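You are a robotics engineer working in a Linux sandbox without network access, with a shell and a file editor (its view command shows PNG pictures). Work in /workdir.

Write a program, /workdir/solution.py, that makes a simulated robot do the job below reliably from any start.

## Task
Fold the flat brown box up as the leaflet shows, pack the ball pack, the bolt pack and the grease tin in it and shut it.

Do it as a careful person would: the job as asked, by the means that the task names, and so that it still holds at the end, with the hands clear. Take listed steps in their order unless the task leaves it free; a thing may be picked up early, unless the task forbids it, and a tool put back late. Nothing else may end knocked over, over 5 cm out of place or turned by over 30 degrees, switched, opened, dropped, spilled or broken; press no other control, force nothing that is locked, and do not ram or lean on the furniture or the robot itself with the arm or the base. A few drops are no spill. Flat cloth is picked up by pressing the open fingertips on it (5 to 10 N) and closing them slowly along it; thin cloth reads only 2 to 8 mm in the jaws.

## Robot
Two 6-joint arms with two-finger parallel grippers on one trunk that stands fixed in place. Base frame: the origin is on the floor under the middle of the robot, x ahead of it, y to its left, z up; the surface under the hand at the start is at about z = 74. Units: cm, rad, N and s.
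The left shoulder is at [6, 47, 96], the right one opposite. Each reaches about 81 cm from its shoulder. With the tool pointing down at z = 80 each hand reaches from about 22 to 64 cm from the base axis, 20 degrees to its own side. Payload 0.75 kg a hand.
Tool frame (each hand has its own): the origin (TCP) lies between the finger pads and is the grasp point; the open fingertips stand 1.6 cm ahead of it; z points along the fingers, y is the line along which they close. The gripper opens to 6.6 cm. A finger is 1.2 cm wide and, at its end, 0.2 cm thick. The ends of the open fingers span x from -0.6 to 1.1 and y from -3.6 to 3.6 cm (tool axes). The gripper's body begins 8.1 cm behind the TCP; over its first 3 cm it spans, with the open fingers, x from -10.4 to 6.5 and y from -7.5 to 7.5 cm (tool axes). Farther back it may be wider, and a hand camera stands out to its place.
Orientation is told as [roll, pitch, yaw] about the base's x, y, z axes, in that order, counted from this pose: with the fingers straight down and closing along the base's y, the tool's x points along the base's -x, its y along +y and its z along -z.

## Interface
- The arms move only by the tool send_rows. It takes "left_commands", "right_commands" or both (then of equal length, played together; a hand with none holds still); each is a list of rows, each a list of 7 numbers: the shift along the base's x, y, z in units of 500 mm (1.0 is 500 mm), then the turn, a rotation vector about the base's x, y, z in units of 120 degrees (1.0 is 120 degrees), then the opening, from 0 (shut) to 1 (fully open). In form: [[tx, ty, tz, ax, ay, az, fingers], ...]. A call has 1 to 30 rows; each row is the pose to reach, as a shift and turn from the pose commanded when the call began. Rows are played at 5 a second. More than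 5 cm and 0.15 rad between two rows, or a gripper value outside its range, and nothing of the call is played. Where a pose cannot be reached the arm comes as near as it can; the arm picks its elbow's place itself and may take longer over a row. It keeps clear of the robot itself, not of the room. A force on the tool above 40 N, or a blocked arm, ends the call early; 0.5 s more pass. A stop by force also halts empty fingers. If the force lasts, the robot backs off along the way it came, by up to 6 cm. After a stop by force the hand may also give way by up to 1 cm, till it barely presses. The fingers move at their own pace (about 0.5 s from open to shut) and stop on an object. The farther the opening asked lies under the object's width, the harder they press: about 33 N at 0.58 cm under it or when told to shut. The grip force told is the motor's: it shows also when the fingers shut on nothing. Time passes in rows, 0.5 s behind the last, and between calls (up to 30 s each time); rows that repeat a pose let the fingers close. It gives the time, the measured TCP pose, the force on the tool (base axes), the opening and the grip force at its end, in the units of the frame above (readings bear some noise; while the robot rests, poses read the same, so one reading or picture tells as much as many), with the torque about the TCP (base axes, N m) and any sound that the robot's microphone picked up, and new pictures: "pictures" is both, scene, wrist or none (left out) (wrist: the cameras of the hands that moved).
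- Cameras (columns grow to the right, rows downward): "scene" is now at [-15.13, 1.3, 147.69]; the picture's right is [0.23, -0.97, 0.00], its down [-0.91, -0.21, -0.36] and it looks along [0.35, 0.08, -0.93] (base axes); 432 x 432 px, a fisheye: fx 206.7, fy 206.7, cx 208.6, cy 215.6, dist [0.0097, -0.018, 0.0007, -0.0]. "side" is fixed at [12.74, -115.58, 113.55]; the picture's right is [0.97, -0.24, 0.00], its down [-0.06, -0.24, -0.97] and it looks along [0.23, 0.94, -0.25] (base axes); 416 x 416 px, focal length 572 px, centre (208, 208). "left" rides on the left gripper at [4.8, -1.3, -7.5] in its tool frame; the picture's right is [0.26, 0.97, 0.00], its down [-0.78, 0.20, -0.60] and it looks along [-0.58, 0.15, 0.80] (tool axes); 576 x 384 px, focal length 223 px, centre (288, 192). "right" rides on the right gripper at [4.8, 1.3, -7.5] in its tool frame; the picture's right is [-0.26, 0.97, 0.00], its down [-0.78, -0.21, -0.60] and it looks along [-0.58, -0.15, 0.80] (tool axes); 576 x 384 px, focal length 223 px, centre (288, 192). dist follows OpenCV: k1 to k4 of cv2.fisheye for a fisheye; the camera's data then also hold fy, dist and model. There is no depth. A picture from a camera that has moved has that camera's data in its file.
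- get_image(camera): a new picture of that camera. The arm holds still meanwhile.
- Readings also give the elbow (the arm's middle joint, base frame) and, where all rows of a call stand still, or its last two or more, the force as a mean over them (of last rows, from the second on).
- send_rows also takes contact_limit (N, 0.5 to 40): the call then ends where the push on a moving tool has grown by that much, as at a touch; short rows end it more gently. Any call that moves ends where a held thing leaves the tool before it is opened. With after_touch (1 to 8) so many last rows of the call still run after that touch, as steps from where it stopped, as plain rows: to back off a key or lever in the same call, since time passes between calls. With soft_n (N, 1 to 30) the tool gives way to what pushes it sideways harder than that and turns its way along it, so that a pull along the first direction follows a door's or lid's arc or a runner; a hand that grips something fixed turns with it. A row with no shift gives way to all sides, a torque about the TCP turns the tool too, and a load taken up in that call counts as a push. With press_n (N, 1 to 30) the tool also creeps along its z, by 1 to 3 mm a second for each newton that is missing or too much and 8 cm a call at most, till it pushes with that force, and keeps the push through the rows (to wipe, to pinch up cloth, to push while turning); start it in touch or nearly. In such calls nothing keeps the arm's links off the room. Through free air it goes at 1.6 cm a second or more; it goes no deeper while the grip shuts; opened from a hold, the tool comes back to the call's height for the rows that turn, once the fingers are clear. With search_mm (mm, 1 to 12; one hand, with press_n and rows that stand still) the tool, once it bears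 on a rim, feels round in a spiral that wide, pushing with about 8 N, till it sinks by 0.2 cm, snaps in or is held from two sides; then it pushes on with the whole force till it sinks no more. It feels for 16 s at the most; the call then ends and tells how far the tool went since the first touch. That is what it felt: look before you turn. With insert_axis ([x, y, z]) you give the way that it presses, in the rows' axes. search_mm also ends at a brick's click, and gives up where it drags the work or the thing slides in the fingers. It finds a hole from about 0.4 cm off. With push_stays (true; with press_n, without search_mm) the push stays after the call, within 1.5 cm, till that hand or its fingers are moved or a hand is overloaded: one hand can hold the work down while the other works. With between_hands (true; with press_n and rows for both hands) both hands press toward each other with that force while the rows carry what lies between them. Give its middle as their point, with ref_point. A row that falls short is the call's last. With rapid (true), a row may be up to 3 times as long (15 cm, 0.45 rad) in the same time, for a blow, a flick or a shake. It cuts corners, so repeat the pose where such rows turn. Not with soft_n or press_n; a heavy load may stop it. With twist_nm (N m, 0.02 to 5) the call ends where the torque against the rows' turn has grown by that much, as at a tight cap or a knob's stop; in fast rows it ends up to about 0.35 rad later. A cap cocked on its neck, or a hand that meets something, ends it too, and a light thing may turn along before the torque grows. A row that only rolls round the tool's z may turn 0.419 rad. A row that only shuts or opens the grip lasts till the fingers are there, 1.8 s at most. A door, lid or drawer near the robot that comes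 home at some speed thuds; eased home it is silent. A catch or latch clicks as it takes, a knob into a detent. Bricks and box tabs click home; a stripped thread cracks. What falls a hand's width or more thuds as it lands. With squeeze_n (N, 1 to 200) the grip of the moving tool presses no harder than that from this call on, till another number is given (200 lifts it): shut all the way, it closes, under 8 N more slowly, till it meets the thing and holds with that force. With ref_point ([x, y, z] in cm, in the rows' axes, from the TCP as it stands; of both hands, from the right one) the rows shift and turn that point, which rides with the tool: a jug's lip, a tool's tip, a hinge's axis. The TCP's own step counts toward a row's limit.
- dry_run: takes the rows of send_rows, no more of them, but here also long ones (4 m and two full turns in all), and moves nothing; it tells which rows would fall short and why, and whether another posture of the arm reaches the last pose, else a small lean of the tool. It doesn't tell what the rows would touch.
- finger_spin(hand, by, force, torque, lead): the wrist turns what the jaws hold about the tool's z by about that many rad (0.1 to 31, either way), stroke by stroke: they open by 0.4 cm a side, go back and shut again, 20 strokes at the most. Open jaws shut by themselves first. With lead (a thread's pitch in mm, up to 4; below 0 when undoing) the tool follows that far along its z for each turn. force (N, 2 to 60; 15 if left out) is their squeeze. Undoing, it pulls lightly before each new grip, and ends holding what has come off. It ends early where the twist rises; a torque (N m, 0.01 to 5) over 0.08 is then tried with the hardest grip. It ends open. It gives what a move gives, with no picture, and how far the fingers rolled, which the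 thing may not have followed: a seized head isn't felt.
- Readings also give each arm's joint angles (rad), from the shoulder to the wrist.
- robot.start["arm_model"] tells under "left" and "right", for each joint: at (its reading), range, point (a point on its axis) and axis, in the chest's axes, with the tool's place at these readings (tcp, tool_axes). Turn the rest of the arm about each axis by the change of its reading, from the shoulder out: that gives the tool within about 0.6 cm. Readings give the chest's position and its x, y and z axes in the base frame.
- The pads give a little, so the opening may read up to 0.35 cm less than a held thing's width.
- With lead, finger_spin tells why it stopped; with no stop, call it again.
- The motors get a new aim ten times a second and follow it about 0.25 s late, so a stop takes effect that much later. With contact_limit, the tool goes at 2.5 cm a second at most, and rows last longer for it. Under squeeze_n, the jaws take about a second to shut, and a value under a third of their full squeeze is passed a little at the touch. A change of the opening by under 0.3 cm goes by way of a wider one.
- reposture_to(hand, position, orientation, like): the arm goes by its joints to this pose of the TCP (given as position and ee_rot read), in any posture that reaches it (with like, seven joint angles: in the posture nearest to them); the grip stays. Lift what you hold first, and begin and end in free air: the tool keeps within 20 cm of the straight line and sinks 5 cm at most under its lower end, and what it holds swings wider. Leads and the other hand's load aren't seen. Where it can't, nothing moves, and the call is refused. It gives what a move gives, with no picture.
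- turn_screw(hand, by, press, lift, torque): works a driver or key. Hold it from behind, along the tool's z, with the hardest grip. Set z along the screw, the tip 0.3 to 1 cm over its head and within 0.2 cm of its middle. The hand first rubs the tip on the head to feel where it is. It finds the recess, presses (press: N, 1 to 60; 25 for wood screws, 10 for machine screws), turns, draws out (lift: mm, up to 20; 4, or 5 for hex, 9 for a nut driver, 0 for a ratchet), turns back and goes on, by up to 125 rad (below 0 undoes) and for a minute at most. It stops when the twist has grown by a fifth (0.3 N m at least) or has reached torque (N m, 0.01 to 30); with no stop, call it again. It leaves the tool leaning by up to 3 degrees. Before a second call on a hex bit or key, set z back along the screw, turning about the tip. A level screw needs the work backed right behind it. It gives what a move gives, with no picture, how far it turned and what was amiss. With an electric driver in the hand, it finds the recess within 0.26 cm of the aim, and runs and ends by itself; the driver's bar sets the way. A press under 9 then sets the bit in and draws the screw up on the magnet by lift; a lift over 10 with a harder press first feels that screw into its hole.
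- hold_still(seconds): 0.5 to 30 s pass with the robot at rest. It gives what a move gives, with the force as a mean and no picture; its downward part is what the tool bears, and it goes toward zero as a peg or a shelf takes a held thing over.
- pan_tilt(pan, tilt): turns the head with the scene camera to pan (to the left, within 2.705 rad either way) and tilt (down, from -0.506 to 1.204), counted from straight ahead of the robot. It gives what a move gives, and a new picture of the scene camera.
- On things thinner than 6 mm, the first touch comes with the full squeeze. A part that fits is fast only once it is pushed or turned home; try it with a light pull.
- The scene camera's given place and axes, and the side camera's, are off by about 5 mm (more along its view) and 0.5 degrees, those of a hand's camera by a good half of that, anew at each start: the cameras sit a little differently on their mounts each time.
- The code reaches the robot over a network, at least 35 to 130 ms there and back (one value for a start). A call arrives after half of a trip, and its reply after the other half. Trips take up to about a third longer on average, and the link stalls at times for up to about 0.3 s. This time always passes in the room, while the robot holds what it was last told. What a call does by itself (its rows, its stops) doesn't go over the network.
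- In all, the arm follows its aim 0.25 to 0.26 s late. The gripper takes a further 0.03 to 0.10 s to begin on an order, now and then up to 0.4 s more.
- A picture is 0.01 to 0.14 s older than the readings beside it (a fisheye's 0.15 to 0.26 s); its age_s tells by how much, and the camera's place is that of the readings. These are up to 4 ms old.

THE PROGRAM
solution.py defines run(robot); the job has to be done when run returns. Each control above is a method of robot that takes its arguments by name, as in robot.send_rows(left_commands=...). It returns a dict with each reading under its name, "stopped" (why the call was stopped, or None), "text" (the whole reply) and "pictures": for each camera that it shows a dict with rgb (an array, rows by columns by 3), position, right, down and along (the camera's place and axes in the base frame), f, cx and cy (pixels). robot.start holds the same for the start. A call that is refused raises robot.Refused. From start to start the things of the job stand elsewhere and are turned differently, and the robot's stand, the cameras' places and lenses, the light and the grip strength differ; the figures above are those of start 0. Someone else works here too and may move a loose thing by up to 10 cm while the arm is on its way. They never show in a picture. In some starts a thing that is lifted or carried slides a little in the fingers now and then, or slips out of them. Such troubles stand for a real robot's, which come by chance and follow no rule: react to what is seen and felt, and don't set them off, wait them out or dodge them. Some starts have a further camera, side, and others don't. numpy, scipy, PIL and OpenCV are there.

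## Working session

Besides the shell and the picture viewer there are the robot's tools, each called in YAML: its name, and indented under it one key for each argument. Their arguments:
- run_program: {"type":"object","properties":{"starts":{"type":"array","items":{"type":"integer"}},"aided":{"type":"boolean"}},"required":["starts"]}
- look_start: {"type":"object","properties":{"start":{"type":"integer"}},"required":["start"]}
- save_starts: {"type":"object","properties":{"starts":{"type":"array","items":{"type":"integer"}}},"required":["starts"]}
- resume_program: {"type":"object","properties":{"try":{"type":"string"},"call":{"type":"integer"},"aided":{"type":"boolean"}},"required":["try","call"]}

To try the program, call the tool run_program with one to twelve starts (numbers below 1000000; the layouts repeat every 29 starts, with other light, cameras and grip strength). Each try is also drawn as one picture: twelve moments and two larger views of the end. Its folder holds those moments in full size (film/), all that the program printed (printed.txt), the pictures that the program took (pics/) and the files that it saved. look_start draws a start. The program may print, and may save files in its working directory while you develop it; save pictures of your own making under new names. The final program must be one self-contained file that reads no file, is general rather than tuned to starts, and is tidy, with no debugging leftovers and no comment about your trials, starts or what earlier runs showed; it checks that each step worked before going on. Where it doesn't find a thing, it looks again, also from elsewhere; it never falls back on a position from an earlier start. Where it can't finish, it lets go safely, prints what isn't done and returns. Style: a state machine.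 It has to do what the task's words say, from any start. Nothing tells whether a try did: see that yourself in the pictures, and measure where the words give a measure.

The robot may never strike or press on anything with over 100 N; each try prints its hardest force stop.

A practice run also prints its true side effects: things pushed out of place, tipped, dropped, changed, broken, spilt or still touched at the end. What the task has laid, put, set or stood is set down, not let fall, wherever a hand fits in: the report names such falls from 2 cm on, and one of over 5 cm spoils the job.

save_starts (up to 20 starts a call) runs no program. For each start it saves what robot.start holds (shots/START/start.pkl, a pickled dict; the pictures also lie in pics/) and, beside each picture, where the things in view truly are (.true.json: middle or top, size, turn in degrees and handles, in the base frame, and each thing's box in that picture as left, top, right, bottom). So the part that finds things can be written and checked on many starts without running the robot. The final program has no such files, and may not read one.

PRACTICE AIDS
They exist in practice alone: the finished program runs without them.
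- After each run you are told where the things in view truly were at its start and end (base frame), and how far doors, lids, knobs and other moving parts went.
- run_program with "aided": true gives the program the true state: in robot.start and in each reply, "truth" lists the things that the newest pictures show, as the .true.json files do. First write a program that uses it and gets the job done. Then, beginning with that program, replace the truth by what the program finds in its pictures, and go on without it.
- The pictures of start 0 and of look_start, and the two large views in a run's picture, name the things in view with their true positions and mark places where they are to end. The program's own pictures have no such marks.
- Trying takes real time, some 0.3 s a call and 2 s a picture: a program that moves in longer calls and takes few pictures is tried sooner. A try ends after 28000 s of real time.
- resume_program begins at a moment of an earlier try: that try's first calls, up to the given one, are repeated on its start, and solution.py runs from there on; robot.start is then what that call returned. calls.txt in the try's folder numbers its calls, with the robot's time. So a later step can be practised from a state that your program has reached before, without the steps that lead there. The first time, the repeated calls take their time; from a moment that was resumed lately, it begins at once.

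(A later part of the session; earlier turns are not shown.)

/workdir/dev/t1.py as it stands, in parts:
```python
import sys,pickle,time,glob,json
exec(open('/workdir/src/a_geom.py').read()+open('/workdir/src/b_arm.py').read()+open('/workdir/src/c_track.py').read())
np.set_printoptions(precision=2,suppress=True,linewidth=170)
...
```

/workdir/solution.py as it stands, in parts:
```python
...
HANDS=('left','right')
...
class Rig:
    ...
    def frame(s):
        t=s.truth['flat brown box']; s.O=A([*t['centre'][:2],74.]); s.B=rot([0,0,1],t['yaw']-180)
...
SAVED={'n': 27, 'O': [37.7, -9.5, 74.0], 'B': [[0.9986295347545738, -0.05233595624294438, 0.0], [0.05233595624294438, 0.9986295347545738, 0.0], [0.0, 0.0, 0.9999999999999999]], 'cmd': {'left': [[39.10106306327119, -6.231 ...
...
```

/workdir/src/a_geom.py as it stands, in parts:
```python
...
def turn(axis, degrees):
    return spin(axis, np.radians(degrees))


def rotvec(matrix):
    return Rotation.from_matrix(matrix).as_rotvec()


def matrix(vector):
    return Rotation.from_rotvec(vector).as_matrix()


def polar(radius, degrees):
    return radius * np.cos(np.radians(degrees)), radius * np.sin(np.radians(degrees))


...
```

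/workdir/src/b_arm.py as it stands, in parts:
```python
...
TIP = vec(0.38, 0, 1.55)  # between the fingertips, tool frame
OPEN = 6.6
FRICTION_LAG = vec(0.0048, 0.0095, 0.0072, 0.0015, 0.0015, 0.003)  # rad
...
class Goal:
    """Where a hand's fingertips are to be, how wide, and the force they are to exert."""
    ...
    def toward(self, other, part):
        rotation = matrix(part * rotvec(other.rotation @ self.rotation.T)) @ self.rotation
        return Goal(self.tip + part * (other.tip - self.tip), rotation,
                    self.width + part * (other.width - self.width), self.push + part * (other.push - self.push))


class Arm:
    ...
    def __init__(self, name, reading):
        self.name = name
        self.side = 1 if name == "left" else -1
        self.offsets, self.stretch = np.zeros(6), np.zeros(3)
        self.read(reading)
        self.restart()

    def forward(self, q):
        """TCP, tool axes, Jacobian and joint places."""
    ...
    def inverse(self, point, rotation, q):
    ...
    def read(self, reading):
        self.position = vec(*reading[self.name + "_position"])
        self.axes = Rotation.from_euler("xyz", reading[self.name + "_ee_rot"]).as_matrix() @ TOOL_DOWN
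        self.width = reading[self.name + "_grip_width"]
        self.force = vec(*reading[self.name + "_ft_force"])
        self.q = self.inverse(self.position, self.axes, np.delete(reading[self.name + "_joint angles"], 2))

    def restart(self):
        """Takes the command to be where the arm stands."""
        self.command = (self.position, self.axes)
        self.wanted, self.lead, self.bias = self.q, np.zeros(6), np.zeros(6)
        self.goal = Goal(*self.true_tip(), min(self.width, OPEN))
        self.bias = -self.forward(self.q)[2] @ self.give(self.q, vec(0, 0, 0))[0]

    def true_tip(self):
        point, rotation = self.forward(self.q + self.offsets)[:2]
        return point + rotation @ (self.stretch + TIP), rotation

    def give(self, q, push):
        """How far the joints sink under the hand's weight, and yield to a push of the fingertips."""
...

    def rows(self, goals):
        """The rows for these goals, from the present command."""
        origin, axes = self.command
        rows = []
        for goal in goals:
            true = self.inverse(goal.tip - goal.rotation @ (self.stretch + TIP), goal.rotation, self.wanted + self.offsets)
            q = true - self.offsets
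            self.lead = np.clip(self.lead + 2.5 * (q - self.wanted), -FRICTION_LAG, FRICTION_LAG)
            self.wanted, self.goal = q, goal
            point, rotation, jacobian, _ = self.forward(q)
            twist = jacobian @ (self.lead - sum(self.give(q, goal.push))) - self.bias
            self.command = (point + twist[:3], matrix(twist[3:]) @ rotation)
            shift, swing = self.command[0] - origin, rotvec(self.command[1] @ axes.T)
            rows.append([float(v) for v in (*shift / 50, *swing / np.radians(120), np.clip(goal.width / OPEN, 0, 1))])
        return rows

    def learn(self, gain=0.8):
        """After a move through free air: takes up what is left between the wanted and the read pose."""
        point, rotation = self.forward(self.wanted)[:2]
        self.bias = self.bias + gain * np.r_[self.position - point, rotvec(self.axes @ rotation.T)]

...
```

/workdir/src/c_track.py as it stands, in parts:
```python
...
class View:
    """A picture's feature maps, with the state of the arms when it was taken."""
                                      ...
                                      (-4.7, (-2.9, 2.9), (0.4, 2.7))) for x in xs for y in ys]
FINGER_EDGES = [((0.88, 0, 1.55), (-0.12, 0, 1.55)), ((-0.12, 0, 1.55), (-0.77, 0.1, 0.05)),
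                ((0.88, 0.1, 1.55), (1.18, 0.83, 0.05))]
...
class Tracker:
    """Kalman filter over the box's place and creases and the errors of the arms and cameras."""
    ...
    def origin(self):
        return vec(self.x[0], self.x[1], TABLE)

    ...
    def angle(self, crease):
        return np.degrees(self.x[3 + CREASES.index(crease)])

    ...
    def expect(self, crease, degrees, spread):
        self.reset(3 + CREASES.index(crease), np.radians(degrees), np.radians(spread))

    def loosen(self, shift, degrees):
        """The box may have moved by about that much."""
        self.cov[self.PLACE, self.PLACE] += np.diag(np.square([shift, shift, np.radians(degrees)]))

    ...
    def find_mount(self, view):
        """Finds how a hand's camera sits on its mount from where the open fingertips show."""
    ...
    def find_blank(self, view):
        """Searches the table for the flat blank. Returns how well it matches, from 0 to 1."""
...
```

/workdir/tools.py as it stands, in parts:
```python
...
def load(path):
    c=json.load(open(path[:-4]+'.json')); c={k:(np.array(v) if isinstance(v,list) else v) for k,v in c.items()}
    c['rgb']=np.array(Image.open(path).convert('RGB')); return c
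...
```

```bash
cd /workdir && python3 -c "
import json,pickle,numpy as np
s=pickle.load(open('shots/0/start.pkl','rb'))
m=s['arm_model']
for h in m: print(h,[j['range'] for j in m[h]['joints']] if 'joints' in m[h] else m[h])
for i in range(20):
    T={}
    for c in ('scene','side','left','right'):
        try:
            for t in json.load(open(f'shots/{i}/pics/000_{c}.true.json'))['things']: T[t['name']]=t
        except Exception: pass
    o=str(i)
    for n,t in T.items():
        if 'flat brown box ' in n: continue
        o+=f\" {n[:4]}{n[-3:]}{[round(x) for x in t['centre'][:2]]}\".replace(', ',',')+(f\"{(t['yaw']%360)-180:.0f}\" if n=='flat brown box' else '')
    print(o)
"
```

```text
left {'at': [0.31503, 0.1103, 0.0, 1.56713, -0.00209, 1.48283, 0.31224], 'range': [[-3.05433, 3.05433], [-1.81514, 1.22173], [0.0, 0.0], [0.03491, 3.10669], [-3.05433, 3.05433], [-1.8326, 2.19911], [-3.05433, 3.05433]], 'point': [[6.0, 47.0, -4.8], [6.0, 47.0, 0.0], [6.0, 47.0, 0.0], [14.77, 44.14, 29.16], [33.68, 37.98, 27.03], [43.13, 34.9, 25.96], [42.95, 34.98, 15.49]], 'axis': [[0.0, 0.0, -1.0], [0.3098, 0.9508, 0.0], [0.0, 0.0, 0.0], [0.3098, 0.9508, 0.0], [-0.9454, 0.3081, 0.1066], [0.3101, 0.9507, 0.0021], [0.0172, -0.0078, 0.9998]], 'slides': [False, False, False, False, False, False, False], 'tcp': [42.79, 35.06, 5.99], 'tool_axes': [[-0.9999, 0.0021, 0.0165], [0.0022, 1.0, 0.0078], [-0.0164, 0.0078, -0.9998]]}
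right {'at': [0.94073, 0.44872, 0.0, 1.18246, 0.00087, 1.53327, 0.93305], 'range': [[-3.05433, 3.05433], [-1.81514, 1.22173], [0.0, 0.0], [0.03491, 3.10669], [-3.05433, 3.05433], [-1.8326, 2.19911], [-3.05433, 3.05433]], 'point': [[6.0, -47.0, -4.81], [6.0, -47.0, 0.0], [6.0, -47.0, 0.0], [16.83, -32.15, 24.45], [28.59, -16.02, 23.24], [34.47, -7.95, 22.64], [34.32, -8.14, 12.17]], 'axis': [[0.0, 0.0, 1.0], [-0.808, 0.5891, 0.0], [0.0, 0.0, 0.0], [-0.808, 0.5891, 0.0], [0.5881, 0.8066, -0.0604], [-0.808, 0.5892, 0.0008], [-0.0142, -0.018, -0.9997]], 'slides': [False, False, False, False, False, False, False], 'tcp': [34.19, -8.31, 2.67], 'tool_axes': [[-0.9999, -0.0067, 0.0135], [-0.007, 0.9998, -0.0179], [-0.0134, -0.018, -0.9997]]}
0 flatbox[39,-3]-28 ballack[37,18] boltack[43,34] greatin[50,20]
1 flatbox[39,-7]-26 ballack[30,18] boltack[45,21] greatin[60,14]
2 flatbox[40,-6]6 ballack[46,25] boltack[58,23] greatin[33,20]
3 flatbox[41,-6]-22 ballack[31,18] boltack[51,17] greatin[50,26]
4 flatbox[37,-11]-8 ballack[32,12] boltack[46,21] greatin[52,9]
5 flatbox[37,-17]6 ballack[30,26] boltack[53,11] greatin[43,12]
6 flatbox[33,-7]18 ballack[30,23] boltack[44,33] greatin[44,19] leaflet[65,-12]
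7 flatbox[44,-12]3 ballack[37,14] boltack[49,21] greatin[59,21]
8 flatbox[36,-15]-4 ballack[28,10] boltack[45,10] greatin[55,8] leaflet[64,-20]
9 flatbox[38,-4]-20 ballack[28,35] boltack[51,26] greatin[29,20]
10 flatbox[37,-9]2 ballack[42,14] boltack[52,20] greatin[35,25] maskape[72,24]
11 flatbox[44,-6]6 ballack[58,28] boltack[32,25] greatin[45,22]
12 flatbox[44,-8]-6 ballack[31,22] boltack[61,26] greatin[57,14]
13 flatbox[44,-8]14 ballack[35,24] boltack[56,14] greatin[60,23]
14 flatbox[38,-11]-24 ballack[55,11] boltack[31,15] greatin[41,17]
15 flatbox[34,-17]6 ballack[32,21] boltack[40,14] greatin[45,5] maskape[67,24] glueick[70,11]
16 flatbox[39,-13]-19 ballack[31,22] boltack[40,14] greatin[53,25]
17 flatbox[41,-8]4 ballack[39,20] boltack[44,30] greatin[57,19]
18 flatbox[45,-8]8 ballack[34,22] boltack[40,15] greatin[61,27]
19 flatbox[36,-15]-7 ballack[59,9] boltack[30,11] greatin[41,24] leaflet[64,-19]
```

```bash
cd /workdir && sed -i 's/(-0.77, 0.1, 0.05)/(-0.72, 0.1, 0.05)/; /self.debug = /d' src/c_track.py && cat > src/d_rig.py <<'EOF'
# ---------------------------------------------------------------- moving and looking

class Trouble(Exception):
    """A step did not go as planned."""


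def hand_axes(yaw, toward_y=0, toward_x=0):
    """A hand pointing down, turned by yaw, with its body then leaning toward +y and +x (degrees)."""
    return turn(Y, toward_x) @ turn(X, -toward_y) @ turn(Z, yaw) @ TOOL_DOWN


class Rig:
    """Both arms, the cameras and what is known of the box."""

    def __init__(self, robot):
        self.robot = robot
        self.arms = {hand: Arm(hand, robot.start) for hand in HANDS}
        self.box = Tracker(self.arms)

    def at(self, tip, rotation, width=OPEN, push=(0, 0, 0)):
        """A goal given in the box's frame."""
        axes = self.box.axes
        return Goal(self.box.origin + axes @ tip, axes @ rotation, width, axes @ push)

    def tip(self, hand):
        """Where a hand's fingertips are, in the box's frame."""
        return (self.arms[hand].true_tip()[0] - self.box.origin) @ self.box.axes

    def take(self, reply):
        for arm in self.arms.values():
            arm.read(reply)
        return reply

    def move(self, paths, step=3.5, rest=0, free=False, pictures="none", **options):
        """Plays each hand's list of goals, together. Free moves end in the air, where the arm's lag can be learnt."""
        tracks = {hand: [self.arms[hand].goal] for hand in paths}
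        for k in range(max(map(len, paths.values()))):
            legs = {hand: (tracks[hand][-1], path[min(k, len(path) - 1)]) for hand, path in paths.items()}
            count = int(np.ceil(max(max(np.linalg.norm(b.tip - a.tip) / step, 1e-3,
                                        np.linalg.norm(rotvec(b.rotation @ a.rotation.T)) / 0.12) for a, b in legs.values())))
            for hand, (a, b) in legs.items():
                tracks[hand] += [a.toward(b, (n + 1) / count) for n in range(count)]
        tracks = {hand: track[1:] + track[-1:] * rest for hand, track in tracks.items()}
        length = max(map(len, tracks.values()))
        for first in range(0, length, 30):
            rows = {hand + "_commands": self.arms[hand].rows(track[first:first + 30]) for hand, track in tracks.items()}
            reply = self.take(self.robot.send_rows(**rows, **options, pictures=pictures if first + 30 >= length else "none"))
            if reply["stopped"]:
                for hand in paths:
                    self.arms[hand].restart()
                raise Trouble(reply["stopped"])
        if free:
            for hand in paths:
                self.arms[hand].learn()
        return reply

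    def wait(self, seconds):
        self.take(self.robot.hold_still(seconds=seconds))

    def view(self, camera):
        return View(camera, self.robot.get_image(camera=camera)["pictures"][camera], self.arms)

    def look(self, camera):
        """Brings what is known of the box up to date. Returns whether the picture agreed with it."""
        share, count = self.box.update(self.view(camera))
        return share >= 0.5 and count >= 20


EOF
cat > dev/harness.py <<'EOF'
# ---------------------------------------------------------------- DEV HARNESS
import pickle, base64, json, time
LOG = open('log.txt', 'a')
def log(*a): print(*a, file=LOG, flush=True)
def f2(v, n=2): return '[' + ' '.join(f'{x:.{n}f}' for x in np.ravel(v)) + ']'
TRUE_NAME = {'back wall': 'back wall', 'right back ear': 'near back ear', 'left back ear': 'far back ear', 'right front ear': 'near front ear', 'left front ear': 'far front ear', 'right side': 'near side', 'left side': 'far side', 'lid': 'lid', 'right lid wing': 'near wing', 'left lid wing': 'far wing', 'front wall': 'front wall', 'wall top': 'wall top', 'inner wall': 'inner wall', 'lid flap': 'flap'}
def short(n): return ''.join(w[0] for w in n.split()).upper() if ' ' in n else n
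class DEV: n = 0; truth = {}; job = None; angles = {}; clock = 0; hist = []
class DevRobot:
    def __init__(s, robot):
        s._r = robot; s.start = robot.start; s.Refused = robot.Refused; s._truth(robot.start)
    def _truth(s, r):
        DEV.clock = r.get('clock', DEV.clock)
        for t in r.get('truth') or []:
            n = t['name'].replace('flat brown box ', ''); DEV.truth[n] = t
            if n in TRUE_NAME: DEV.angles[TRUE_NAME[n]] = t['now']
    def __getattr__(s, name):
        f = getattr(s._r, name)
        def call(**k):
            dump()
            try: r = f(**k)
            except s._r.Refused as e:
                DEV.n += 1; log(DEV.n, 'REFUSED', name, e); raise
            DEV.n += 1; s._truth(r)
            for l in r['text'].split('\n'):
                if l.strip() and not l.startswith(('clock', 'left_', 'right_', 'chest', 'head', 'left joints', 'right joints', 'truth')): log(DEV.n, '  !', l[:260])
            return r
        return call
def plain(o):
    if isinstance(o, Goal): return ('Goal', o.__dict__)
    return o
def state():
    j = DEV.job; g = j.rig
    return dict(n=DEV.n, arms={h: {k: plain(v) for k, v in a.__dict__.items()} for h, a in g.arms.items()},
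                box={k: v for k, v in g.box.__dict__.items() if k != 'arms'}, truth=DEV.truth, angles=DEV.angles,
                job={k: plain(v) for k, v in j.__dict__.items() if k not in ('rig', 'box', 'arms', 'robot')})
PENDING = {}
def dump():
    if DEV.job is not None and DEV.n in PENDING:
        with open('states.pkl', 'ab') as f: pickle.dump(PENDING.pop(DEV.n), f)
def mark():
    if DEV.job is not None: PENDING[DEV.n] = pickle.loads(pickle.dumps(state()))
def restore(j, blob):
    s = pickle.loads(base64.b64decode(blob)); DEV.n = s['n']; DEV.truth = s['truth']; DEV.angles = s['angles']
    un = lambda v: Goal(**v[1]) if isinstance(v, tuple) and len(v) == 2 and isinstance(v[0], str) and v[0] == 'Goal' else v
    for h, d in s['arms'].items(): j.rig.arms[h].__dict__.update({k: un(v) for k, v in d.items()})
    j.rig.box.__dict__.update(s['box']); j.__dict__.update({k: un(v) for k, v in s['job'].items()})
def status():
    b = DEV.job.rig.box; t = DEV.truth.get('flat brown box'); o = f'est{f2(b.x[:2],1)} {np.degrees(b.x[2]):.1f}'
    if t: o += f" T{f2(t['centre'],1)} {t['yaw']%360-180:.0f}" + (f" tilt{t['tilt']}" if t['tilt'] else '')
    for c in CREASES:
        if abs(b.angle(c)) > 2 or abs(DEV.angles.get(c, 0)) > 2: o += f" {short(c)}={b.angle(c):.0f}" + (f"/{DEV.angles[c]:.0f}" if c in DEV.angles else '')
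    return o
_move = Rig.move
def move(self, paths, *a, **k):
    try: return _move(self, paths, *a, **k)
    except Trouble as e:
        log(DEV.n, 'STOP', e); raise
    finally:
        o = f'{DEV.n} t={DEV.clock:.0f}'
        for h in (HANDS if VERBOSE > 1 else paths):
            arm = self.arms[h]; B = self.box.axes; p, R = arm.true_tip()
            o += f" |{h[0]} {f2(self.tip(h))} d{f2((p-arm.goal.tip)@B)} e{np.degrees(np.linalg.norm(rotvec(R@arm.goal.rotation.T))):.1f} F{f2(arm.force@B,0)} w{arm.width:.2f}"
        log(o); mark()
        if k.get('pictures', 'none') != 'none': log('     ', status())
Rig.move = move
_update = Tracker.update
def update(self, view, *a, **k):
    r = _update(self, view, *a, **k)
    if DEV.job is not None: log(DEV.n, 'see', view.name, f'{r[0]:.2f}/{r[1]}', status()); mark()
    return r
Tracker.update = update
_wait = Rig.wait
def wait(self, s): _wait(self, s); mark()
Rig.wait = wait
_view = Rig.view
def view(self, c):
    v = _view(self, c); mark(); return v
Rig.view = view
VERBOSE = 1
def peek(cam='scene'):
    DEV.job.rig.view(cam); log(DEV.n, 'peek', cam, status())
def begin(robot):
    j = Job(DevRobot(robot)); DEV.job = j
    if SAVED: restore(j, SAVED)
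    return j
def run(robot):
    j = begin(robot)
    try: experiment(j)
    except Exception:
        import traceback; log(traceback.format_exc())
    finally: dump(); log('END', DEV.n, f't={DEV.clock:.0f}', status())
EOF
cat > dev/mk.py <<'EOF'
import sys,glob,pickle,base64
# mk.py exp.py [run call]   builds the dev solution.py ;  mk.py final  builds the real one
src=''.join(open(f).read() for f in sorted(glob.glob('/workdir/src/*.py')))
if sys.argv[1]=='final':
    open('/workdir/solution.py','w').write(src); sys.exit()
blob=None
if len(sys.argv)>2:
    d=glob.glob(f'/workdir/runs/{sys.argv[2]}*')[0]; f=open(d+'/states.pkl','rb'); have=[]
    try:
        while True:
            s=pickle.load(f); have.append(s['n'])
            if s['n']==int(sys.argv[3]): blob=base64.b64encode(pickle.dumps(s)).decode()
    except EOFError: pass
    assert blob, have
    print('resume',d.replace('/workdir/',''),sys.argv[3])
out=src+'\n'+open('/workdir/dev/harness.py').read()+f'\nSAVED={blob!r}\n'+open(sys.argv[1]).read()
compile(out,'solution.py','exec')
open('/workdir/solution.py','w').write(out)
EOF
cat > dev/clear.py <<'EOF'
# offline pose checks: reach, wrist, clearance between the hands, to the plate and table
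import pickle,glob
from scipy.spatial import cKDTree
exec(''.join(open(f).read() for f in sorted(glob.glob('/workdir/src/[a-d]*.py'))))
S=pickle.load(open('/workdir/shots/10/start.pkl','rb')); ARMS={h:Arm(h,S) for h in HANDS}
def grid(x,y,h,d=0.6):
    g=np.meshgrid(*[np.linspace(a,b,max(2,int((b-a)/d)+1)) for a,b in (x,y,h)]); return np.stack([g[0].ravel(),g[1].ravel(),1.55-g[2].ravel()],1)
def cloud(w):
    P=[grid((-2.5,2.5),(-7.6,7.6),(8.7,11.2)),grid((4,6.2),(-2.5,2.5),(8.6,10.8)),grid((-11.5,-3),(-2.3,2.3),(11.5,15.5)),grid((-3,3),(-3,3),(11,24))]
    for h in np.arange(0,8.7,0.4):
        t=min(h/6.2,1); 
        for s in (-1,1):
            P.append(grid((-0.15-2.7*t,0.9+1.95*t),sorted((s*(w/2+0.4*t),s*(w/2+0.2+2.5*t))),(h,h),0.4))
    return np.vstack(P)
def world(g): return g.tip+(cloud(g.width)-TIP)@g.rotation.T
def check(tag,place,**goals):
    o=tag; C={}
    for h,(tip,R,*w) in goals.items():
        g=Goal(vec(*place,TABLE)+tip,R,w[0] if w else OPEN); a=ARMS[h]; q=vec(0.9,0.6,1.2,0,1.2,0.9)
        for k in range(1,11):
            s=Goal(a.forward(vec(0.9,0.6,1.2,0,1.2,0.9))[0],TOOL_DOWN,OPEN).toward(g,k/10); q=a.inverse(s.tip-s.rotation@TIP,s.rotation,q)
        at,_,_,J=a.forward(q); C[h]=P=world(g)
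        plate=np.min(np.hypot(np.maximum(P[:,0]-18,0),np.maximum(P[:,2]-83.3,0)))
        o+=f" |{h[0]} reach{np.linalg.norm(J[4]-J[0]):.0f} err{np.linalg.norm(at-g.tip+R@TIP):.1f} q{np.round(np.degrees(q[3:])).astype(int)} plate{plate:.1f} low{np.sort(P[np.linalg.norm(P-g.tip,axis=1)>8,2])[0]-TABLE:.1f}"
    if len(C)==2: o+=f" | gap {cKDTree(C['left']).query(C['right'])[0].min():.1f}"
    print(o)
if __name__=='__main__':
    H=hand_axes
    for yl in (-90,90):
      for yr in (-90,90):
        check(f'far pry {yl} {yr}',(38.5,-5),left=(vec(-1,6,0),H(yl,30)),right=(vec(11,-4,0),H(yr,-20)))
        check(f'far over {yl} {yr}',(38.5,-5),left=(vec(-1,6,0),H(yl,30)),right=(vec(2,-4,0.6),H(yr,-20)))
    check('near pry',(39.3,-5),left=(vec(1,6,0),H(-90,30)),right=(vec(-11.2,-4,0),H(90,-20,-3)))
    check('near pry',(39.3,-5),left=(vec(1,6,0),H(-90,30)),right=(vec(-11.2,-4,0),H(-90,-20,-3)))
EOF
python3 dev/clear.py
```

```text
far pry -90 -90 |l reach48 err0.0 q[ 41  31 -74] plate11.9 low3.7 |r reach53 err0.0 q[ 22  49 112] plate23.9 low3.9 | gap 8.9
far over -90 -90 |l reach48 err0.0 q[ 41  31 -74] plate11.9 low3.7 |r reach46 err0.0 q[ 26  36 112] plate14.9 low4.5 | gap 4.9
far pry -90 90 |l reach48 err0.0 q[ 41  31 -74] plate11.9 low3.7 |r reach53 err0.0 q[ 21  50 -67] plate23.9 low4.5 | gap 7.3
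far over -90 90 |l reach48 err0.0 q[ 41  31 -74] plate11.9 low3.7 |r reach46 err0.0 q[ 25  37 -67] plate14.9 low5.1 | gap 0.3
far pry 90 -90 |l reach47 err0.0 q[ 42  30 104] plate11.9 low3.1 |r reach53 err0.0 q[ 22  49 112] plate23.9 low3.9 | gap 9.7
far over 90 -90 |l reach47 err0.0 q[ 42  30 104] plate11.9 low3.1 |r reach46 err0.0 q[ 26  36 112] plate14.9 low4.5 | gap 6.7
far pry 90 90 |l reach47 err0.0 q[ 42  30 104] plate11.9 low3.1 |r reach53 err0.0 q[ 21  50 -67] plate23.9 low4.5 | gap 8.0
far over 90 90 |l reach47 err0.0 q[ 42  30 104] plate11.9 low3.1 |r reach46 err0.0 q[ 25  37 -67] plate14.9 low5.1 | gap 4.5
near pry |l reach50 err0.0 q[ 38  34 -73] plate14.7 low3.7 |r reach37 err0.0 q[ 28  19 -60] plate2.0 low4.2 | gap 7.7
near pry |l reach50 err0.0 q[ 38  34 -73] plate14.7 low3.7 |r reach37 err0.0 q[ 30  18 117] plate2.0 low3.6 | gap 8.9
```

```bash
cd /workdir && cat > src/f_job.py <<'EOF'
# ---------------------------------------------------------------- the job

def finger(point, rotation, outward, width=OPEN):
    """Where the middle of the tips has to be so that the finger on the outward side is at this point."""
    across = rotation[:, 1] * np.sign(rotation[:, 1] @ outward)
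    return point - across * width / 2


class Job:
    def __init__(self, robot):
        self.robot, self.rig = robot, Rig(robot)
        self.box, self.arms = self.rig.box, self.rig.arms

    def park(self, *hands):
        self.rig.move({hand: [Goal(vec(36, 34 * self.arms[hand].side - 4, 96), hand_axes(-45 * self.arms[hand].side), OPEN)]
                       for hand in hands}, rest=1, free=True)

    def survey(self):
        rig = self.rig
        self.park(*HANDS)
        picture = self.robot.pan_tilt(pan=-0.1, tilt=1.0)["pictures"]["scene"]
        view = View("scene", picture, self.arms)
        self.box.find_blank(view)
        self.box.update(view)
        for n, (left, right) in enumerate((((0, 12, 16), (0, -16, 16)), ((-3, 9, 8), (5, -12, 8)))):
            rig.move({"left": [rig.at(left, hand_axes(-90 * n, 25 * n))], "right": [rig.at(right, hand_axes(-90 * n, -15 * n))]}, rest=1, free=True)
            for hand in HANDS:
                view = rig.view(hand)
                if n == 0:
                    self.box.find_mount(view)
                self.box.update(view)
EOF
cat > dev/e5.py <<'EOF'
VERBOSE=2
def experiment(j):
    g=j.rig; at=g.at
    j.survey()
    Rl=hand_axes(-90,25); Rr=hand_axes(-90,-15,7)
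    P=lambda x,z,push=(0,0,0): at(finger(vec(x,-4,z),Rr,X),Rr,OPEN,push)
    g.move({'left':[at((-2,5.5,2.5),Rl)],'right':[P(14.8,8),P(14.8,2.5)]},rest=1,free=True)
    g.look('left'); g.look('right')
    g.move({'left':[at((-2,5.5,1.2),Rl)],'right':[P(14.8,1.0)]},step=1,rest=1,free=True)
    g.move({'left':[at((-2,5.5,0.28),Rl),at((-2,5.5,0.28),Rl,OPEN,(0,0,-14))],'right':[P(14.8,0),P(14.7,0,(0,0,-2))]},step=.5,rest=1)
    g.look('right')
    g.move({'right':[P(13.95,0,(-2,0,-2)),P(13.95,0,(-5,0,-1))]},step=.4,rest=1,pictures='wrist')
    g.move({'right':[P(13.95,0.4,(-5,0,0))]},step=.4,pictures='wrist')
    g.move({'right':[P(13.85,1.0,(-4,0,0))]},step=.4,pictures='wrist')
    g.move({'right':[P(13.2,2.0,(-2,0,0))]},step=.4,pictures='both')
    arc=lambda a,r=4.2,**k: P(8.65+polar(r,a)[0],0.28+polar(r,a)[1],**k)
    g.move({'right':[P(9,3.2)]},step=1.5,pictures='wrist')
    g.move({'right':[arc(120),arc(145),arc(168)]},step=1.5,rest=1,pictures='both')
    g.move({'right':[arc(145),arc(120),arc(95),P(9.8,4.5),P(10.5,8)]},step=1.5,rest=1,pictures='both')
    g.wait(3); j.box.expect('far side',88,10); g.look('right'); g.look('left'); g.look('scene')
EOF
python3 dev/mk.py dev/e5.py
```

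```text
(no output)
```

run_program:
  starts: [10]
  aided: true

```text
start 10: the program ran to its end; ended at 8 s after 6 calls; force stops 0; side effects: none; picture: runs/010_start10/film.png
truly, at the start (base frame, cm): flat brown box middle [37.2, -9.1, 74.1], turned -178.0 degrees; ball pack middle [41.8, 13.8, 75.0], turned -167.0 degrees; flat brown box inside top [37.2, -9.2, 74.3], turned -178.0 degrees; bolt pack middle [51.6, 19.8, 75.0], turned 133.0 degrees; grease tin middle [34.9, 24.9, 75.0], turned 126.0 degrees; flat brown box right side middle [25.9, -9.4, 74.1], turned to -0.0 degrees (shut 90.0, open 0.0); flat brown box right front ear middle [25.7, 1.4, 74.1], turned to -0.0 degrees (shut 90.0, open 0.0); flat brown box front wall middle [36.9, 1.7, 74.1], turned to -0.0 degrees (shut 90.0, open 0.0); flat brown box wall top middle [36.9, 4.7, 74.1], turned to -0.0 degrees (shut 90.0, open 0.0); flat brown box inner wall middle [36.8, 7.7, 74.1], turned to -0.0 degrees (shut 90.0, open 0.0); flat brown box right back ear middle [26.2, -20.1, 74.1], turned to 0.0 degrees (shut 90.0, open 0.0); flat brown box back wall middle [37.5, -19.9, 74.1], turned to -0.0 degrees (shut 90.0, open 0.0); flat brown box left side middle [48.6, -8.8, 74.1], turned to -0.0 degrees (shut 90.0, open 0.0); flat brown box left front ear middle [48.2, 2.0, 74.1], turned to -0.0 degrees (shut 90.0, open 0.0); masking tape middle [72.0, 24.0, 75.2], turned -90.0 degrees; flat brown box left back ear middle [48.8, -19.5, 74.1], turned to 0.0 degrees (shut 90.0, open 0.0)
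truly, at the end (base frame, cm): flat brown box middle [37.2, -9.1, 74.1], turned -178.0 degrees; ball pack middle [41.8, 13.8, 75.0], turned -167.0 degrees; flat brown box inside top [37.2, -9.2, 74.3], turned -178.0 degrees; bolt pack middle [51.6, 19.8, 75.0], turned 133.0 degrees; grease tin middle [34.9, 24.9, 75.0], turned 126.0 degrees; flat brown box front wall middle [36.9, 1.7, 74.1], turned to -0.0 degrees (shut 90.0, open 0.0); flat brown box wall top middle [36.9, 4.7, 74.1], turned to -0.0 degrees (shut 90.0, open 0.0); flat brown box lid middle [37.8, -30.2, 74.1], turned to 0.0 degrees (shut 90.0, open 0.0); flat brown box inner wall middle [36.8, 7.7, 74.1], turned to -0.0 degrees (shut 90.0, open 0.0); flat brown box back wall middle [37.5, -19.9, 74.1], turned to -0.0 degrees (shut 90.0, open 0.0); flat brown box right front ear middle [25.7, 1.4, 74.1], turned to -0.0 degrees (shut 90.0, open 0.0); flat brown box right lid wing middle [27.6, -30.8, 74.1], turned to 0.0 degrees (shut 90.0, open 0.0); flat brown box left lid wing middle [48.1, -30.2, 74.1], turned to 0.0 degrees (shut 90.0, open 0.0); flat brown box right back ear middle [26.2, -20.1, 74.1], turned to 0.0 degrees (shut 90.0, open 0.0); flat brown box left front ear middle [48.2, 2.0, 74.1], turned to -0.0 degrees (shut 90.0, open 0.0); flat brown box left back ear middle [48.8, -19.5, 74.1], turned to 0.0 degrees (shut 90.0, open 0.0)
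truly, parts that move: flat brown box right side turns from 90 (shut) to 0 (open) degrees: -0 at the start, -0 to -0 on the way, -0 at the end; flat brown box right front ear turns from 90 (shut) to 0 (open) degrees: -0 at the start, -0 to -0 on the way, -0 at the end; flat brown box front wall turns from 90 (shut) to 0 (open) degrees: -0 at the start, -0 to -0 on the way, -0 at the end; flat brown box wall top turns from 90 (shut) to 0 (open) degrees: -0 at the start, -0 to -0 on the way, -0 at the end; flat brown box inner wall turns from 90 (shut) to 0 (open) degrees: -0 at the start, -0 to -0 on the way, -0 at the end; flat brown box right back ear turns from 90 (shut) to 0 (open) degrees: 0 at the start, 0 to 0 on the way, 0 at the end; flat brown box back wall turns from 90 (shut) to 0 (open) degrees: -0 at the start, -0 to -0 on the way, -0 at the end; flat brown box left side turns from 90 (shut) to 0 (open) degrees: -0 at the start, -0 to -0 on the way, -0 at the end
```

```bash
cd /workdir && cat runs/010*/log.txt | cut -c1-250; cat runs/010*/calls.txt
```

```text
1 t=3 |l [35.99 30.03 21.87] d[-0.01 0.03 -0.13] e1.1 F[6 -2 1] w6.60 |r [35.82 -37.99 21.95] d[-0.18 0.01 -0.05] e1.3 F[4 2 1] w6.61
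2 see scene 0.93/292 est[36.1 -9.4] 2.6 T[37.2 -9.1 74.1] 2
3 t=8 |l [-0.20 11.87 16.11] d[-0.20 -0.13 0.11] e0.7 F[-4 9 -1] w6.60 |r [-0.05 -16.08 15.82] d[-0.05 -0.08 -0.18] e0.7 F[-4 -4 -1] w6.61
4   ! taken
4 see left 0.97/71 est[36.1 -9.1] 2.7 T[37.2 -9.1 74.1] 2
5   ! taken
5 see right 0.99/85 est[36.1 -9.2] 2.6 T[37.2 -9.1 74.1] 2
6 REFUSED send_rows row 1 steps farther than a row can; nothing moved
6 t=8 |l [-0.34 11.55 16.07] d[2.66 2.55 8.07] e90.1 F[-4 9 -1] w6.60 |r [-0.36 -16.36 15.68] d[-5.36 -4.36 7.68] e93.3 F[-4 -4 -1] w6.61
Traceback (most recent call last):
  File "solution.py", line 719, in run
    try: experiment(j)
         ~~~~~~~~~~^^^
  File "solution.py", line 728, in experiment
    j.survey()
    ~~~~~~~~^^
  File "solution.py", line 624, in survey
    rig.move({"left": [rig.at(left, hand_axes(-90 * n, 25 * n))], "right": [rig.at(right, hand_axes(-90 * n, -15 * n))]}, rest=1, free=True)
    ~~~~~~~~^^^^^^^^^^^^^^^^^^^^^^^^^^^^^^^^^^^^^^^^^^^^^^^^^^^^^^^^^^^^^^^^^^^^^^^^^^^^^^^^^^^^^^^^^^^^^^^^^^^^^^^^^^^^^^^^^^^^^^^^^^^^^^^^
  File "solution.py", line 686, in move
    try: return _move(self, paths, *a, **k)
                ~~~~~^^^^^^^^^^^^^^^^^^^^^^
  File "solution.py", line 577, in move
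    reply = self.take(self.robot.send_rows(**rows, **options, pictures=pictures if first + 30 >= length else "none"))
                      ~~~~~~~~~~~~~~~~~~~~^^^^^^^^^^^^^^^^^^^^^^^^^^^^^^^^^^^^^^^^^^^^^^^^^^^^^^^^^^^^^^^^^^^^^^^^^^
  File "solution.py", line 651, in call
    try: r = f(**k)
             ~^^^^^
Refused: row 1 steps farther than a row can; nothing moved

END 6 t=8 est[36.1 -9.2] 2.6 T[37.2 -9.1 74.1] 2
1 3.0 s send_rows
2 4.4 s pan_tilt
3 7.7 s send_rows
4 7.8 s get_image
5 8.0 s get_image
```

```bash
cd /workdir && python3 - <<'EOF'
import re
p='src/b_arm.py'; s=open(p).read()
a=s.index('    def rows(self, goals):'); b=s.index('    def learn(')
s=s[:a]+'''    def aim(self, goal):
        """The command that takes the arm on to this goal."""
        true = self.inverse(goal.tip - goal.rotation @ (self.stretch + TIP), goal.rotation, self.wanted + self.offsets)
        q = true - self.offsets
        self.lead = np.clip(self.lead + 2.5 * (q - self.wanted), -FRICTION_LAG, FRICTION_LAG)
        self.wanted, self.goal = q, goal
        point, rotation, jacobian, _ = self.forward(q)
        twist = jacobian @ (self.lead - sum(self.give(q, goal.push))) - self.bias
        return Goal(point + twist[:3], matrix(twist[3:]) @ rotation, goal.width)

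    def rows(self, commands):
        origin, self.command = self.command, commands[-1]
        return [[float(v) for v in (*(c.tip - origin.tip) / 50, *rotvec(c.rotation @ origin.rotation.T) / np.radians(120),
                                    np.clip(c.width / OPEN, 0, 1))] for c in commands]

'''+s[b:]
s=s.replace('''        self.command = (self.position, self.axes)
        self.wanted, self.lead, self.bias = self.q, np.zeros(6), np.zeros(6)
        self.goal = Goal(*self.true_tip(), min(self.width, OPEN))
''','''        self.command = Goal(self.position, self.axes, self.goal.width)
        self.wanted, self.lead = self.q, np.zeros(6)
        self.goal = Goal(*self.true_tip(), self.goal.width)
''')
s=s.replace('''        self.read(reading)
        self.restart()
''','''        self.read(reading)
        self.goal = Goal(*self.true_tip(), min(self.width, OPEN))
        self.restart()
''')
s=s.replace('''    def true_tip(self):
        point, rotation = self.forward(self.q + self.offsets)[:2]
        return point + rotation @ (self.stretch + TIP), rotation
''','''    def true_tip(self, q=None):
        point, rotation = self.forward((self.q if q is None else q) + self.offsets)[:2]
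        return point + rotation @ (self.stretch + TIP), rotation

    def present(self):
        """The last goal, as it stands with what is now known of the arm."""
        return Goal(*self.true_tip(self.wanted), self.goal.width, self.goal.push)
''')
open(p,'w').write(s)
p='src/d_rig.py'; s=open(p).read()
a=s.index('        tracks = {hand: [self.arms[hand].goal]'); b=s.index('            reply = self.take(self.robot.send_rows')
s=s[:a]+'''        arms = [self.arms[hand] for hand in paths]
        count = max(map(len, paths.values()))
        corners = [[path[min(k, len(path) - 1)] for path in paths.values()] for k in range(count)]
        goals = divide([[arm.present() for arm in arms]] + corners, step, 0.125)
        aims = [[arm.aim(goal) for arm, goal in zip(arms, moment)] for moment in goals + goals[-1:] * rest]
        commands = divide([[arm.command for arm in arms]] + aims, 4.9, 0.147)
        length = len(commands)
        for first in range(0, length, 30):
            rows = {arm.name + "_commands": arm.rows(track) for arm, track in zip(arms, zip(*commands[first:first + 30]))}
'''+s[b:]
s=s.replace('''class Rig:''','''def divide(moments, step, swing):
    """Fills in between the moments, each a goal for every hand, so that no hand goes farther than a step or a swing."""
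    filled = []
    for before, after in zip(moments, moments[1:]):
        count = int(np.ceil(max(max(np.linalg.norm(b.tip - a.tip) / step, np.linalg.norm(rotvec(b.rotation @ a.rotation.T)) / swing, 1e-3)
                                for a, b in zip(before, after))))
        filled += [[a.toward(b, (n + 1) / count) for a, b in zip(before, after)] for n in range(count)]
    return filled


class Rig:''')
open(p,'w').write(s)
p='dev/harness.py'; s=open(p).read()
s=s.replace("DEV.n += 1; log(DEV.n, 'REFUSED'","log(DEV.n, 'REFUSED'").replace("'right joints', 'truth'))","'right joints', 'truth', 'taken'))")
open(p,'w').write(s)
EOF
cat > dev/fake.py <<'EOF'
# runs solution.py against a do-nothing robot, to catch slips in the code before a real try
import pickle,sys,os,numpy as np,tempfile
S=pickle.load(open('/workdir/shots/10/start.pkl','rb'))
class R:
    class Refused(Exception): pass
    start=S
    def __getattr__(s,n):
        def f(**k):
            for h in ('left','right'):
                rows=k.get(h+'_commands')
                if rows:
                    a=np.vstack([np.zeros(7),rows]); assert len(rows)<=30 and np.linalg.norm(np.diff(a[:,:3],axis=0),axis=1).max()<0.1
            r=dict(S); r['text']=''; r['stopped']=None; return r
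        return f
src=open('/workdir/solution.py').read(); os.chdir(tempfile.mkdtemp()); g={'__name__':'solution'}; exec(compile(src,'solution.py','exec'),g)
g['Arm'].learn=lambda s,gain=0:None
g['run'](R()); t=open('log.txt').read(); i=t.find('Traceback'); print(t[i:] if i>=0 else 'fake run ok: '+t.strip().split('\n')[-1][:60])
EOF
python3 dev/mk.py dev/e5.py && python3 dev/fake.py
```

```text
fake run ok: END 25 t=0 est[36.5 -8.7] 2.6 FS=73
```

run_program:
  starts: [10]
  aided: true

```text
start 10: the program ran to its end; ended at 33 s after 25 calls; force stops 0; side effects: kit box is still touched; picture: runs/011_start10/film.png
truly, at the start (base frame, cm): flat brown box middle [37.2, -9.1, 74.1], turned -178.0 degrees; ball pack middle [41.8, 13.8, 75.0], turned -167.0 degrees; flat brown box inside top [37.2, -9.2, 74.3], turned -178.0 degrees; bolt pack middle [51.6, 19.8, 75.0], turned 133.0 degrees; grease tin middle [34.9, 24.9, 75.0], turned 126.0 degrees; flat brown box right side middle [25.9, -9.4, 74.1], turned to -0.0 degrees (shut 90.0, open 0.0); flat brown box right front ear middle [25.7, 1.4, 74.1], turned to -0.0 degrees (shut 90.0, open 0.0); flat brown box front wall middle [36.9, 1.7, 74.1], turned to -0.0 degrees (shut 90.0, open 0.0); flat brown box wall top middle [36.9, 4.7, 74.1], turned to -0.0 degrees (shut 90.0, open 0.0); flat brown box inner wall middle [36.8, 7.7, 74.1], turned to -0.0 degrees (shut 90.0, open 0.0); flat brown box right back ear middle [26.2, -20.1, 74.1], turned to 0.0 degrees (shut 90.0, open 0.0); flat brown box back wall middle [37.5, -19.9, 74.1], turned to -0.0 degrees (shut 90.0, open 0.0); flat brown box left side middle [48.6, -8.8, 74.1], turned to -0.0 degrees (shut 90.0, open 0.0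); flat brown box left front ear middle [48.2, 2.0, 74.1], turned to -0.0 degrees (shut 90.0, open 0.0); masking tape middle [72.0, 24.0, 75.2], turned -90.0 degrees; flat brown box left back ear middle [48.8, -19.5, 74.1], turned to 0.0 degrees (shut 90.0, open 0.0)
truly, at the end (base frame, cm): flat brown box middle [37.1, -9.3, 74.1], turned -180.0 degrees; ball pack middle [41.8, 13.8, 75.0], turned -167.0 degrees; flat brown box inside top [37.1, -9.5, 74.3], turned -180.0 degrees; bolt pack middle [51.6, 19.8, 75.0], turned 133.0 degrees; grease tin middle [34.9, 24.9, 75.0], turned 126.0 degrees; flat brown box front wall middle [37.0, 1.5, 74.2], turned to 0.0 degrees (shut 90.0, open 0.0); flat brown box wall top middle [37.0, 4.5, 74.2], turned to -0.0 degrees (shut 90.0, open 0.0); flat brown box right front ear middle [25.7, 1.4, 74.2], turned to 0.0 degrees (shut 90.0, open 0.0); flat brown box left side middle [48.4, -9.3, 74.2], turned to 0.1 degrees (shut 90.0, open 0.0); flat brown box right side middle [25.7, -9.3, 74.2], turned to 0.1 degrees (shut 90.0, open 0.0); flat brown box inner wall middle [37.0, 7.5, 74.2], turned to -0.0 degrees (shut 90.0, open 0.0); flat brown box left back ear middle [48.4, -20.0, 74.2], turned to 0.0 degrees (shut 90.0, open 0.0); flat brown box back wall middle [37.1, -20.1, 74.2], turned to 0.0 degrees (shut 90.0, open 0.0); flat brown box left front ear middle [48.3, 1.5, 74.2], turned to 0.0 degrees (shut 90.0, open 0.0); flat brown box right back ear middle [25.8, -20.1, 74.2], turned to 0.0 degrees (shut 90.0, open 0.0); flat brown box left lid wing middle [47.3, -30.7, 74.2], turned to -0.0 degrees (shut 90.0, open 0.0)
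truly, parts that move: flat brown box right side turns from 90 (shut) to 0 (open) degrees: -0 at the start, -0 to 0.1 on the way, 0.1 at the end; flat brown box right front ear turns from 90 (shut) to 0 (open) degrees: -0 at the start, -0 to -0 on the way, 0 at the end; flat brown box front wall turns from 90 (shut) to 0 (open) degrees: -0 at the start, -0 to -0 on the way, 0 at the end; flat brown box wall top turns from 90 (shut) to 0 (open) degrees: -0 at the start, -0 to -0 on the way, -0 at the end; flat brown box inner wall turns from 90 (shut) to 0 (open) degrees: -0 at the start, -0 to -0 on the way, -0 at the end; flat brown box right back ear turns from 90 (shut) to 0 (open) degrees: 0 at the start, 0 to 0 on the way, 0 at the end; flat brown box back wall turns from 90 (shut) to 0 (open) degrees: -0 at the start, -0 to -0 on the way, 0 at the end; flat brown box left side turns from 90 (shut) to 0 (open) degrees: -0 at the start, -0 to 2.1 on the way, 0.1 at the end
```

```bash
cd /workdir && cat runs/011*/log.txt | cut -c1-250
```

```text
1 t=3 |l [35.98 29.99 21.87] d[-0.02 -0.01 -0.13] e0.9 F[6 -2 1] w6.60 |r [35.74 -37.94 21.98] d[-0.26 0.06 -0.02] e1.1 F[2 1 0] w6.61
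2 see scene 0.92/289 est[36.1 -9.4] 2.4 T[37.2 -9.1 74.1] 2
3 t=8 |l [-0.19 11.94 16.14] d[-0.19 -0.06 0.14] e0.9 F[-6 9 -2] w6.60 |r [0.03 -16.10 15.82] d[0.03 -0.10 -0.18] e0.5 F[-4 -4 -0] w6.61
4 see left 0.99/71 est[36.1 -9.1] 2.6 T[37.2 -9.1 74.1] 2
5 see right 0.98/85 est[36.2 -9.1] 2.5 T[37.2 -9.1 74.1] 2
6 t=12 |l [-2.87 9.10 7.97] d[0.13 0.10 -0.03] e1.4 F[0 -1 2] w6.60 |r [5.04 -12.02 8.00] d[0.04 -0.02 -0.00] e2.4 F[1 1 2] w6.61
7 see left 0.89/137 est[36.8 -9.0] 2.1 T[37.2 -9.1 74.1] 2
8 see right 0.97/92 est[36.8 -9.1] 2.0 T[37.2 -9.1 74.1] 2
9 t=15 |l [-1.98 5.56 2.50] d[0.02 0.06 -0.00] e0.5 F[-4 6 2] w6.60 |r [11.64 -4.03 3.05] d[0.11 -0.03 0.15] e0.8 F[0 0 2] w6.61
10 see left 0.93/120 est[36.8 -9.0] 1.9 T[37.2 -9.1 74.1] 2
11 see right 0.87/72 est[36.9 -8.9] 1.9 T[37.2 -9.1 74.1] 2
12 t=16 |l [-1.90 5.38 1.38] d[0.10 -0.12 0.18] e0.4 F[-0 1 2] w6.60 |r [11.44 -3.82 1.40] d[-0.09 0.18 -0.00] e0.4 F[-7 -4 1] w6.61
13 t=18 |l [-1.96 5.44 0.54] d[0.04 -0.06 0.26] e0.2 F[-4 6 22] w6.60 |r [11.45 -3.92 0.50] d[0.02 0.08 0.10] e0.3 F[0 1 2] w6.61
14 see right 0.97/63 est[37.0 -8.9] 1.9 T[37.2 -9.1 74.1] 2
15 t=19 |l [-1.96 5.44 0.54] d[0.08 -0.04 0.26] e0.3 F[-5 7 21] w6.60 |r [10.77 -4.05 0.51] d[0.09 -0.05 0.11] e0.3 F[9 2 1] w6.61
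      est[37.0 -8.9] 1.9 T[37.2 -9.1 74.1] 2
16 t=20 |l [-1.98 5.42 0.55] d[0.06 -0.05 0.27] e0.3 F[-5 6 22] w6.60 |r [10.60 -4.14 0.53] d[-0.08 -0.14 -0.27] e0.5 F[7 0 -2] w6.61
      est[37.0 -8.9] 1.9 T[37.2 -9.1 74.1] 1
17 t=21 |l [-2.01 5.39 0.54] d[0.03 -0.08 0.26] e0.3 F[-4 4 21] w6.60 |r [10.47 -4.39 0.76] d[-0.10 -0.39 -0.65] e1.0 F[10 3 -4] w6.61
      est[37.0 -8.9] 1.9 T[37.1 -9.2 74.1] 1 FS=-0/2
18 t=23 |l [-2.01 5.36 0.55] d[0.03 -0.12 0.27] e0.3 F[-5 6 21] w6.60 |r [9.41 -3.81 1.79] d[-0.52 0.19 -0.61] e0.9 F[7 5 -2] w6.61
      est[37.0 -8.9] 1.9 T[37.0 -9.3 74.1] 0
19 t=24 |l [-2.01 5.36 0.55] d[0.03 -0.12 0.27] e0.3 F[-5 6 22] w6.60 |r [5.83 -4.27 3.21] d[0.11 -0.27 -0.40] e0.5 F[6 3 -2] w6.61
      est[37.0 -8.9] 1.9 T[37.0 -9.3 74.1] 0
20 t=26 |l [-2.01 5.36 0.54] d[0.03 -0.12 0.26] e0.3 F[-3 4 22] w6.60 |r [1.39 -4.15 1.54] d[0.12 -0.15 -0.01] e0.5 F[2 -0 2] w6.61
      est[37.0 -8.9] 1.9 T[37.0 -9.3 74.1] 0
21 t=29 |l [-2.01 5.35 0.54] d[0.03 -0.13 0.26] e0.3 F[-3 5 22] w6.60 |r [7.21 -4.07 7.89] d[-0.02 -0.07 -0.51] e0.3 F[-0 -0 -3] w6.61
      est[37.0 -8.9] 1.9 T[37.0 -9.3 74.1] 0
23 see right 0.58/68 est[37.0 -8.9] 2.0 T[37.1 -9.3 74.1] 0 FS=88/0
24 see left 0.63/89 est[37.0 -8.9] 1.9 T[37.1 -9.3 74.1] 0 FS=88/0
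25 see scene 0.85/204 est[37.0 -8.9] 1.8 T[37.1 -9.3 74.1] 0 FS=86/0
END 25 t=32 est[37.0 -8.9] 1.8 T[37.1 -9.3 74.1] 0 FS=86/0
```

```bash
cd /workdir && cat > dev/e6.py <<'EOF'
def low(point,R,outward,width=OPEN):
    return finger(point,R,outward,width)+Z*0.52*abs(R[2,0])
def experiment(j):
    g=j.rig; at=g.at
    Rl=hand_axes(-90,33)
    g.move({'left':[at((-3,-0.5,2.0),Rl)]},rest=1,free=True)
    g.move({'left':[at((-3,-0.5,0.56),Rl),at((-3,-0.5,0.56),Rl,OPEN,(0,0,-18))]},step=.7)
    for tag,tilt,lean,push,speed in (('A',7,15,5,.4),('B',7,0,5,.4),('C',3,0,5,.4),('D',16,5,5,.4),('F',7,0,10,.4),('G',7,0,2.5,.4),('H',7,0,5,1.0),('I',7,30,5,.4)):
        log('----',tag,tilt,lean,push,speed)
        Rr=hand_axes(-90,-lean,tilt)
        P=lambda x,z,push=(0,0,0): at(low(vec(x,-5,z),Rr,X),Rr,OPEN,push)
        g.move({'right':[P(15,2.0)]},rest=1,free=True)
        j.box.loosen(0.2,1); g.look('right')
        g.move({'right':[P(14.8,0),P(14.7,0,(0,0,-2)),P(13.95,0,(-1,0,-2)),P(13.95,0,(-push,0,-1))]},step=.5)
        g.move({'right':[P(13.95,0.8,(-push,0,1))]},step=speed,pictures='wrist')
        g.move({'right':[P(14.8,0.6)]},step=1,pictures='wrist')
EOF
python3 dev/mk.py dev/e6.py 011 11 && python3 dev/fake.py
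```

```text
resume runs/011_start10 11
fake run ok: END 53 t=0 est[36.9 -8.9] 1.6 T[37.2 -9.1 74.1] 2
```

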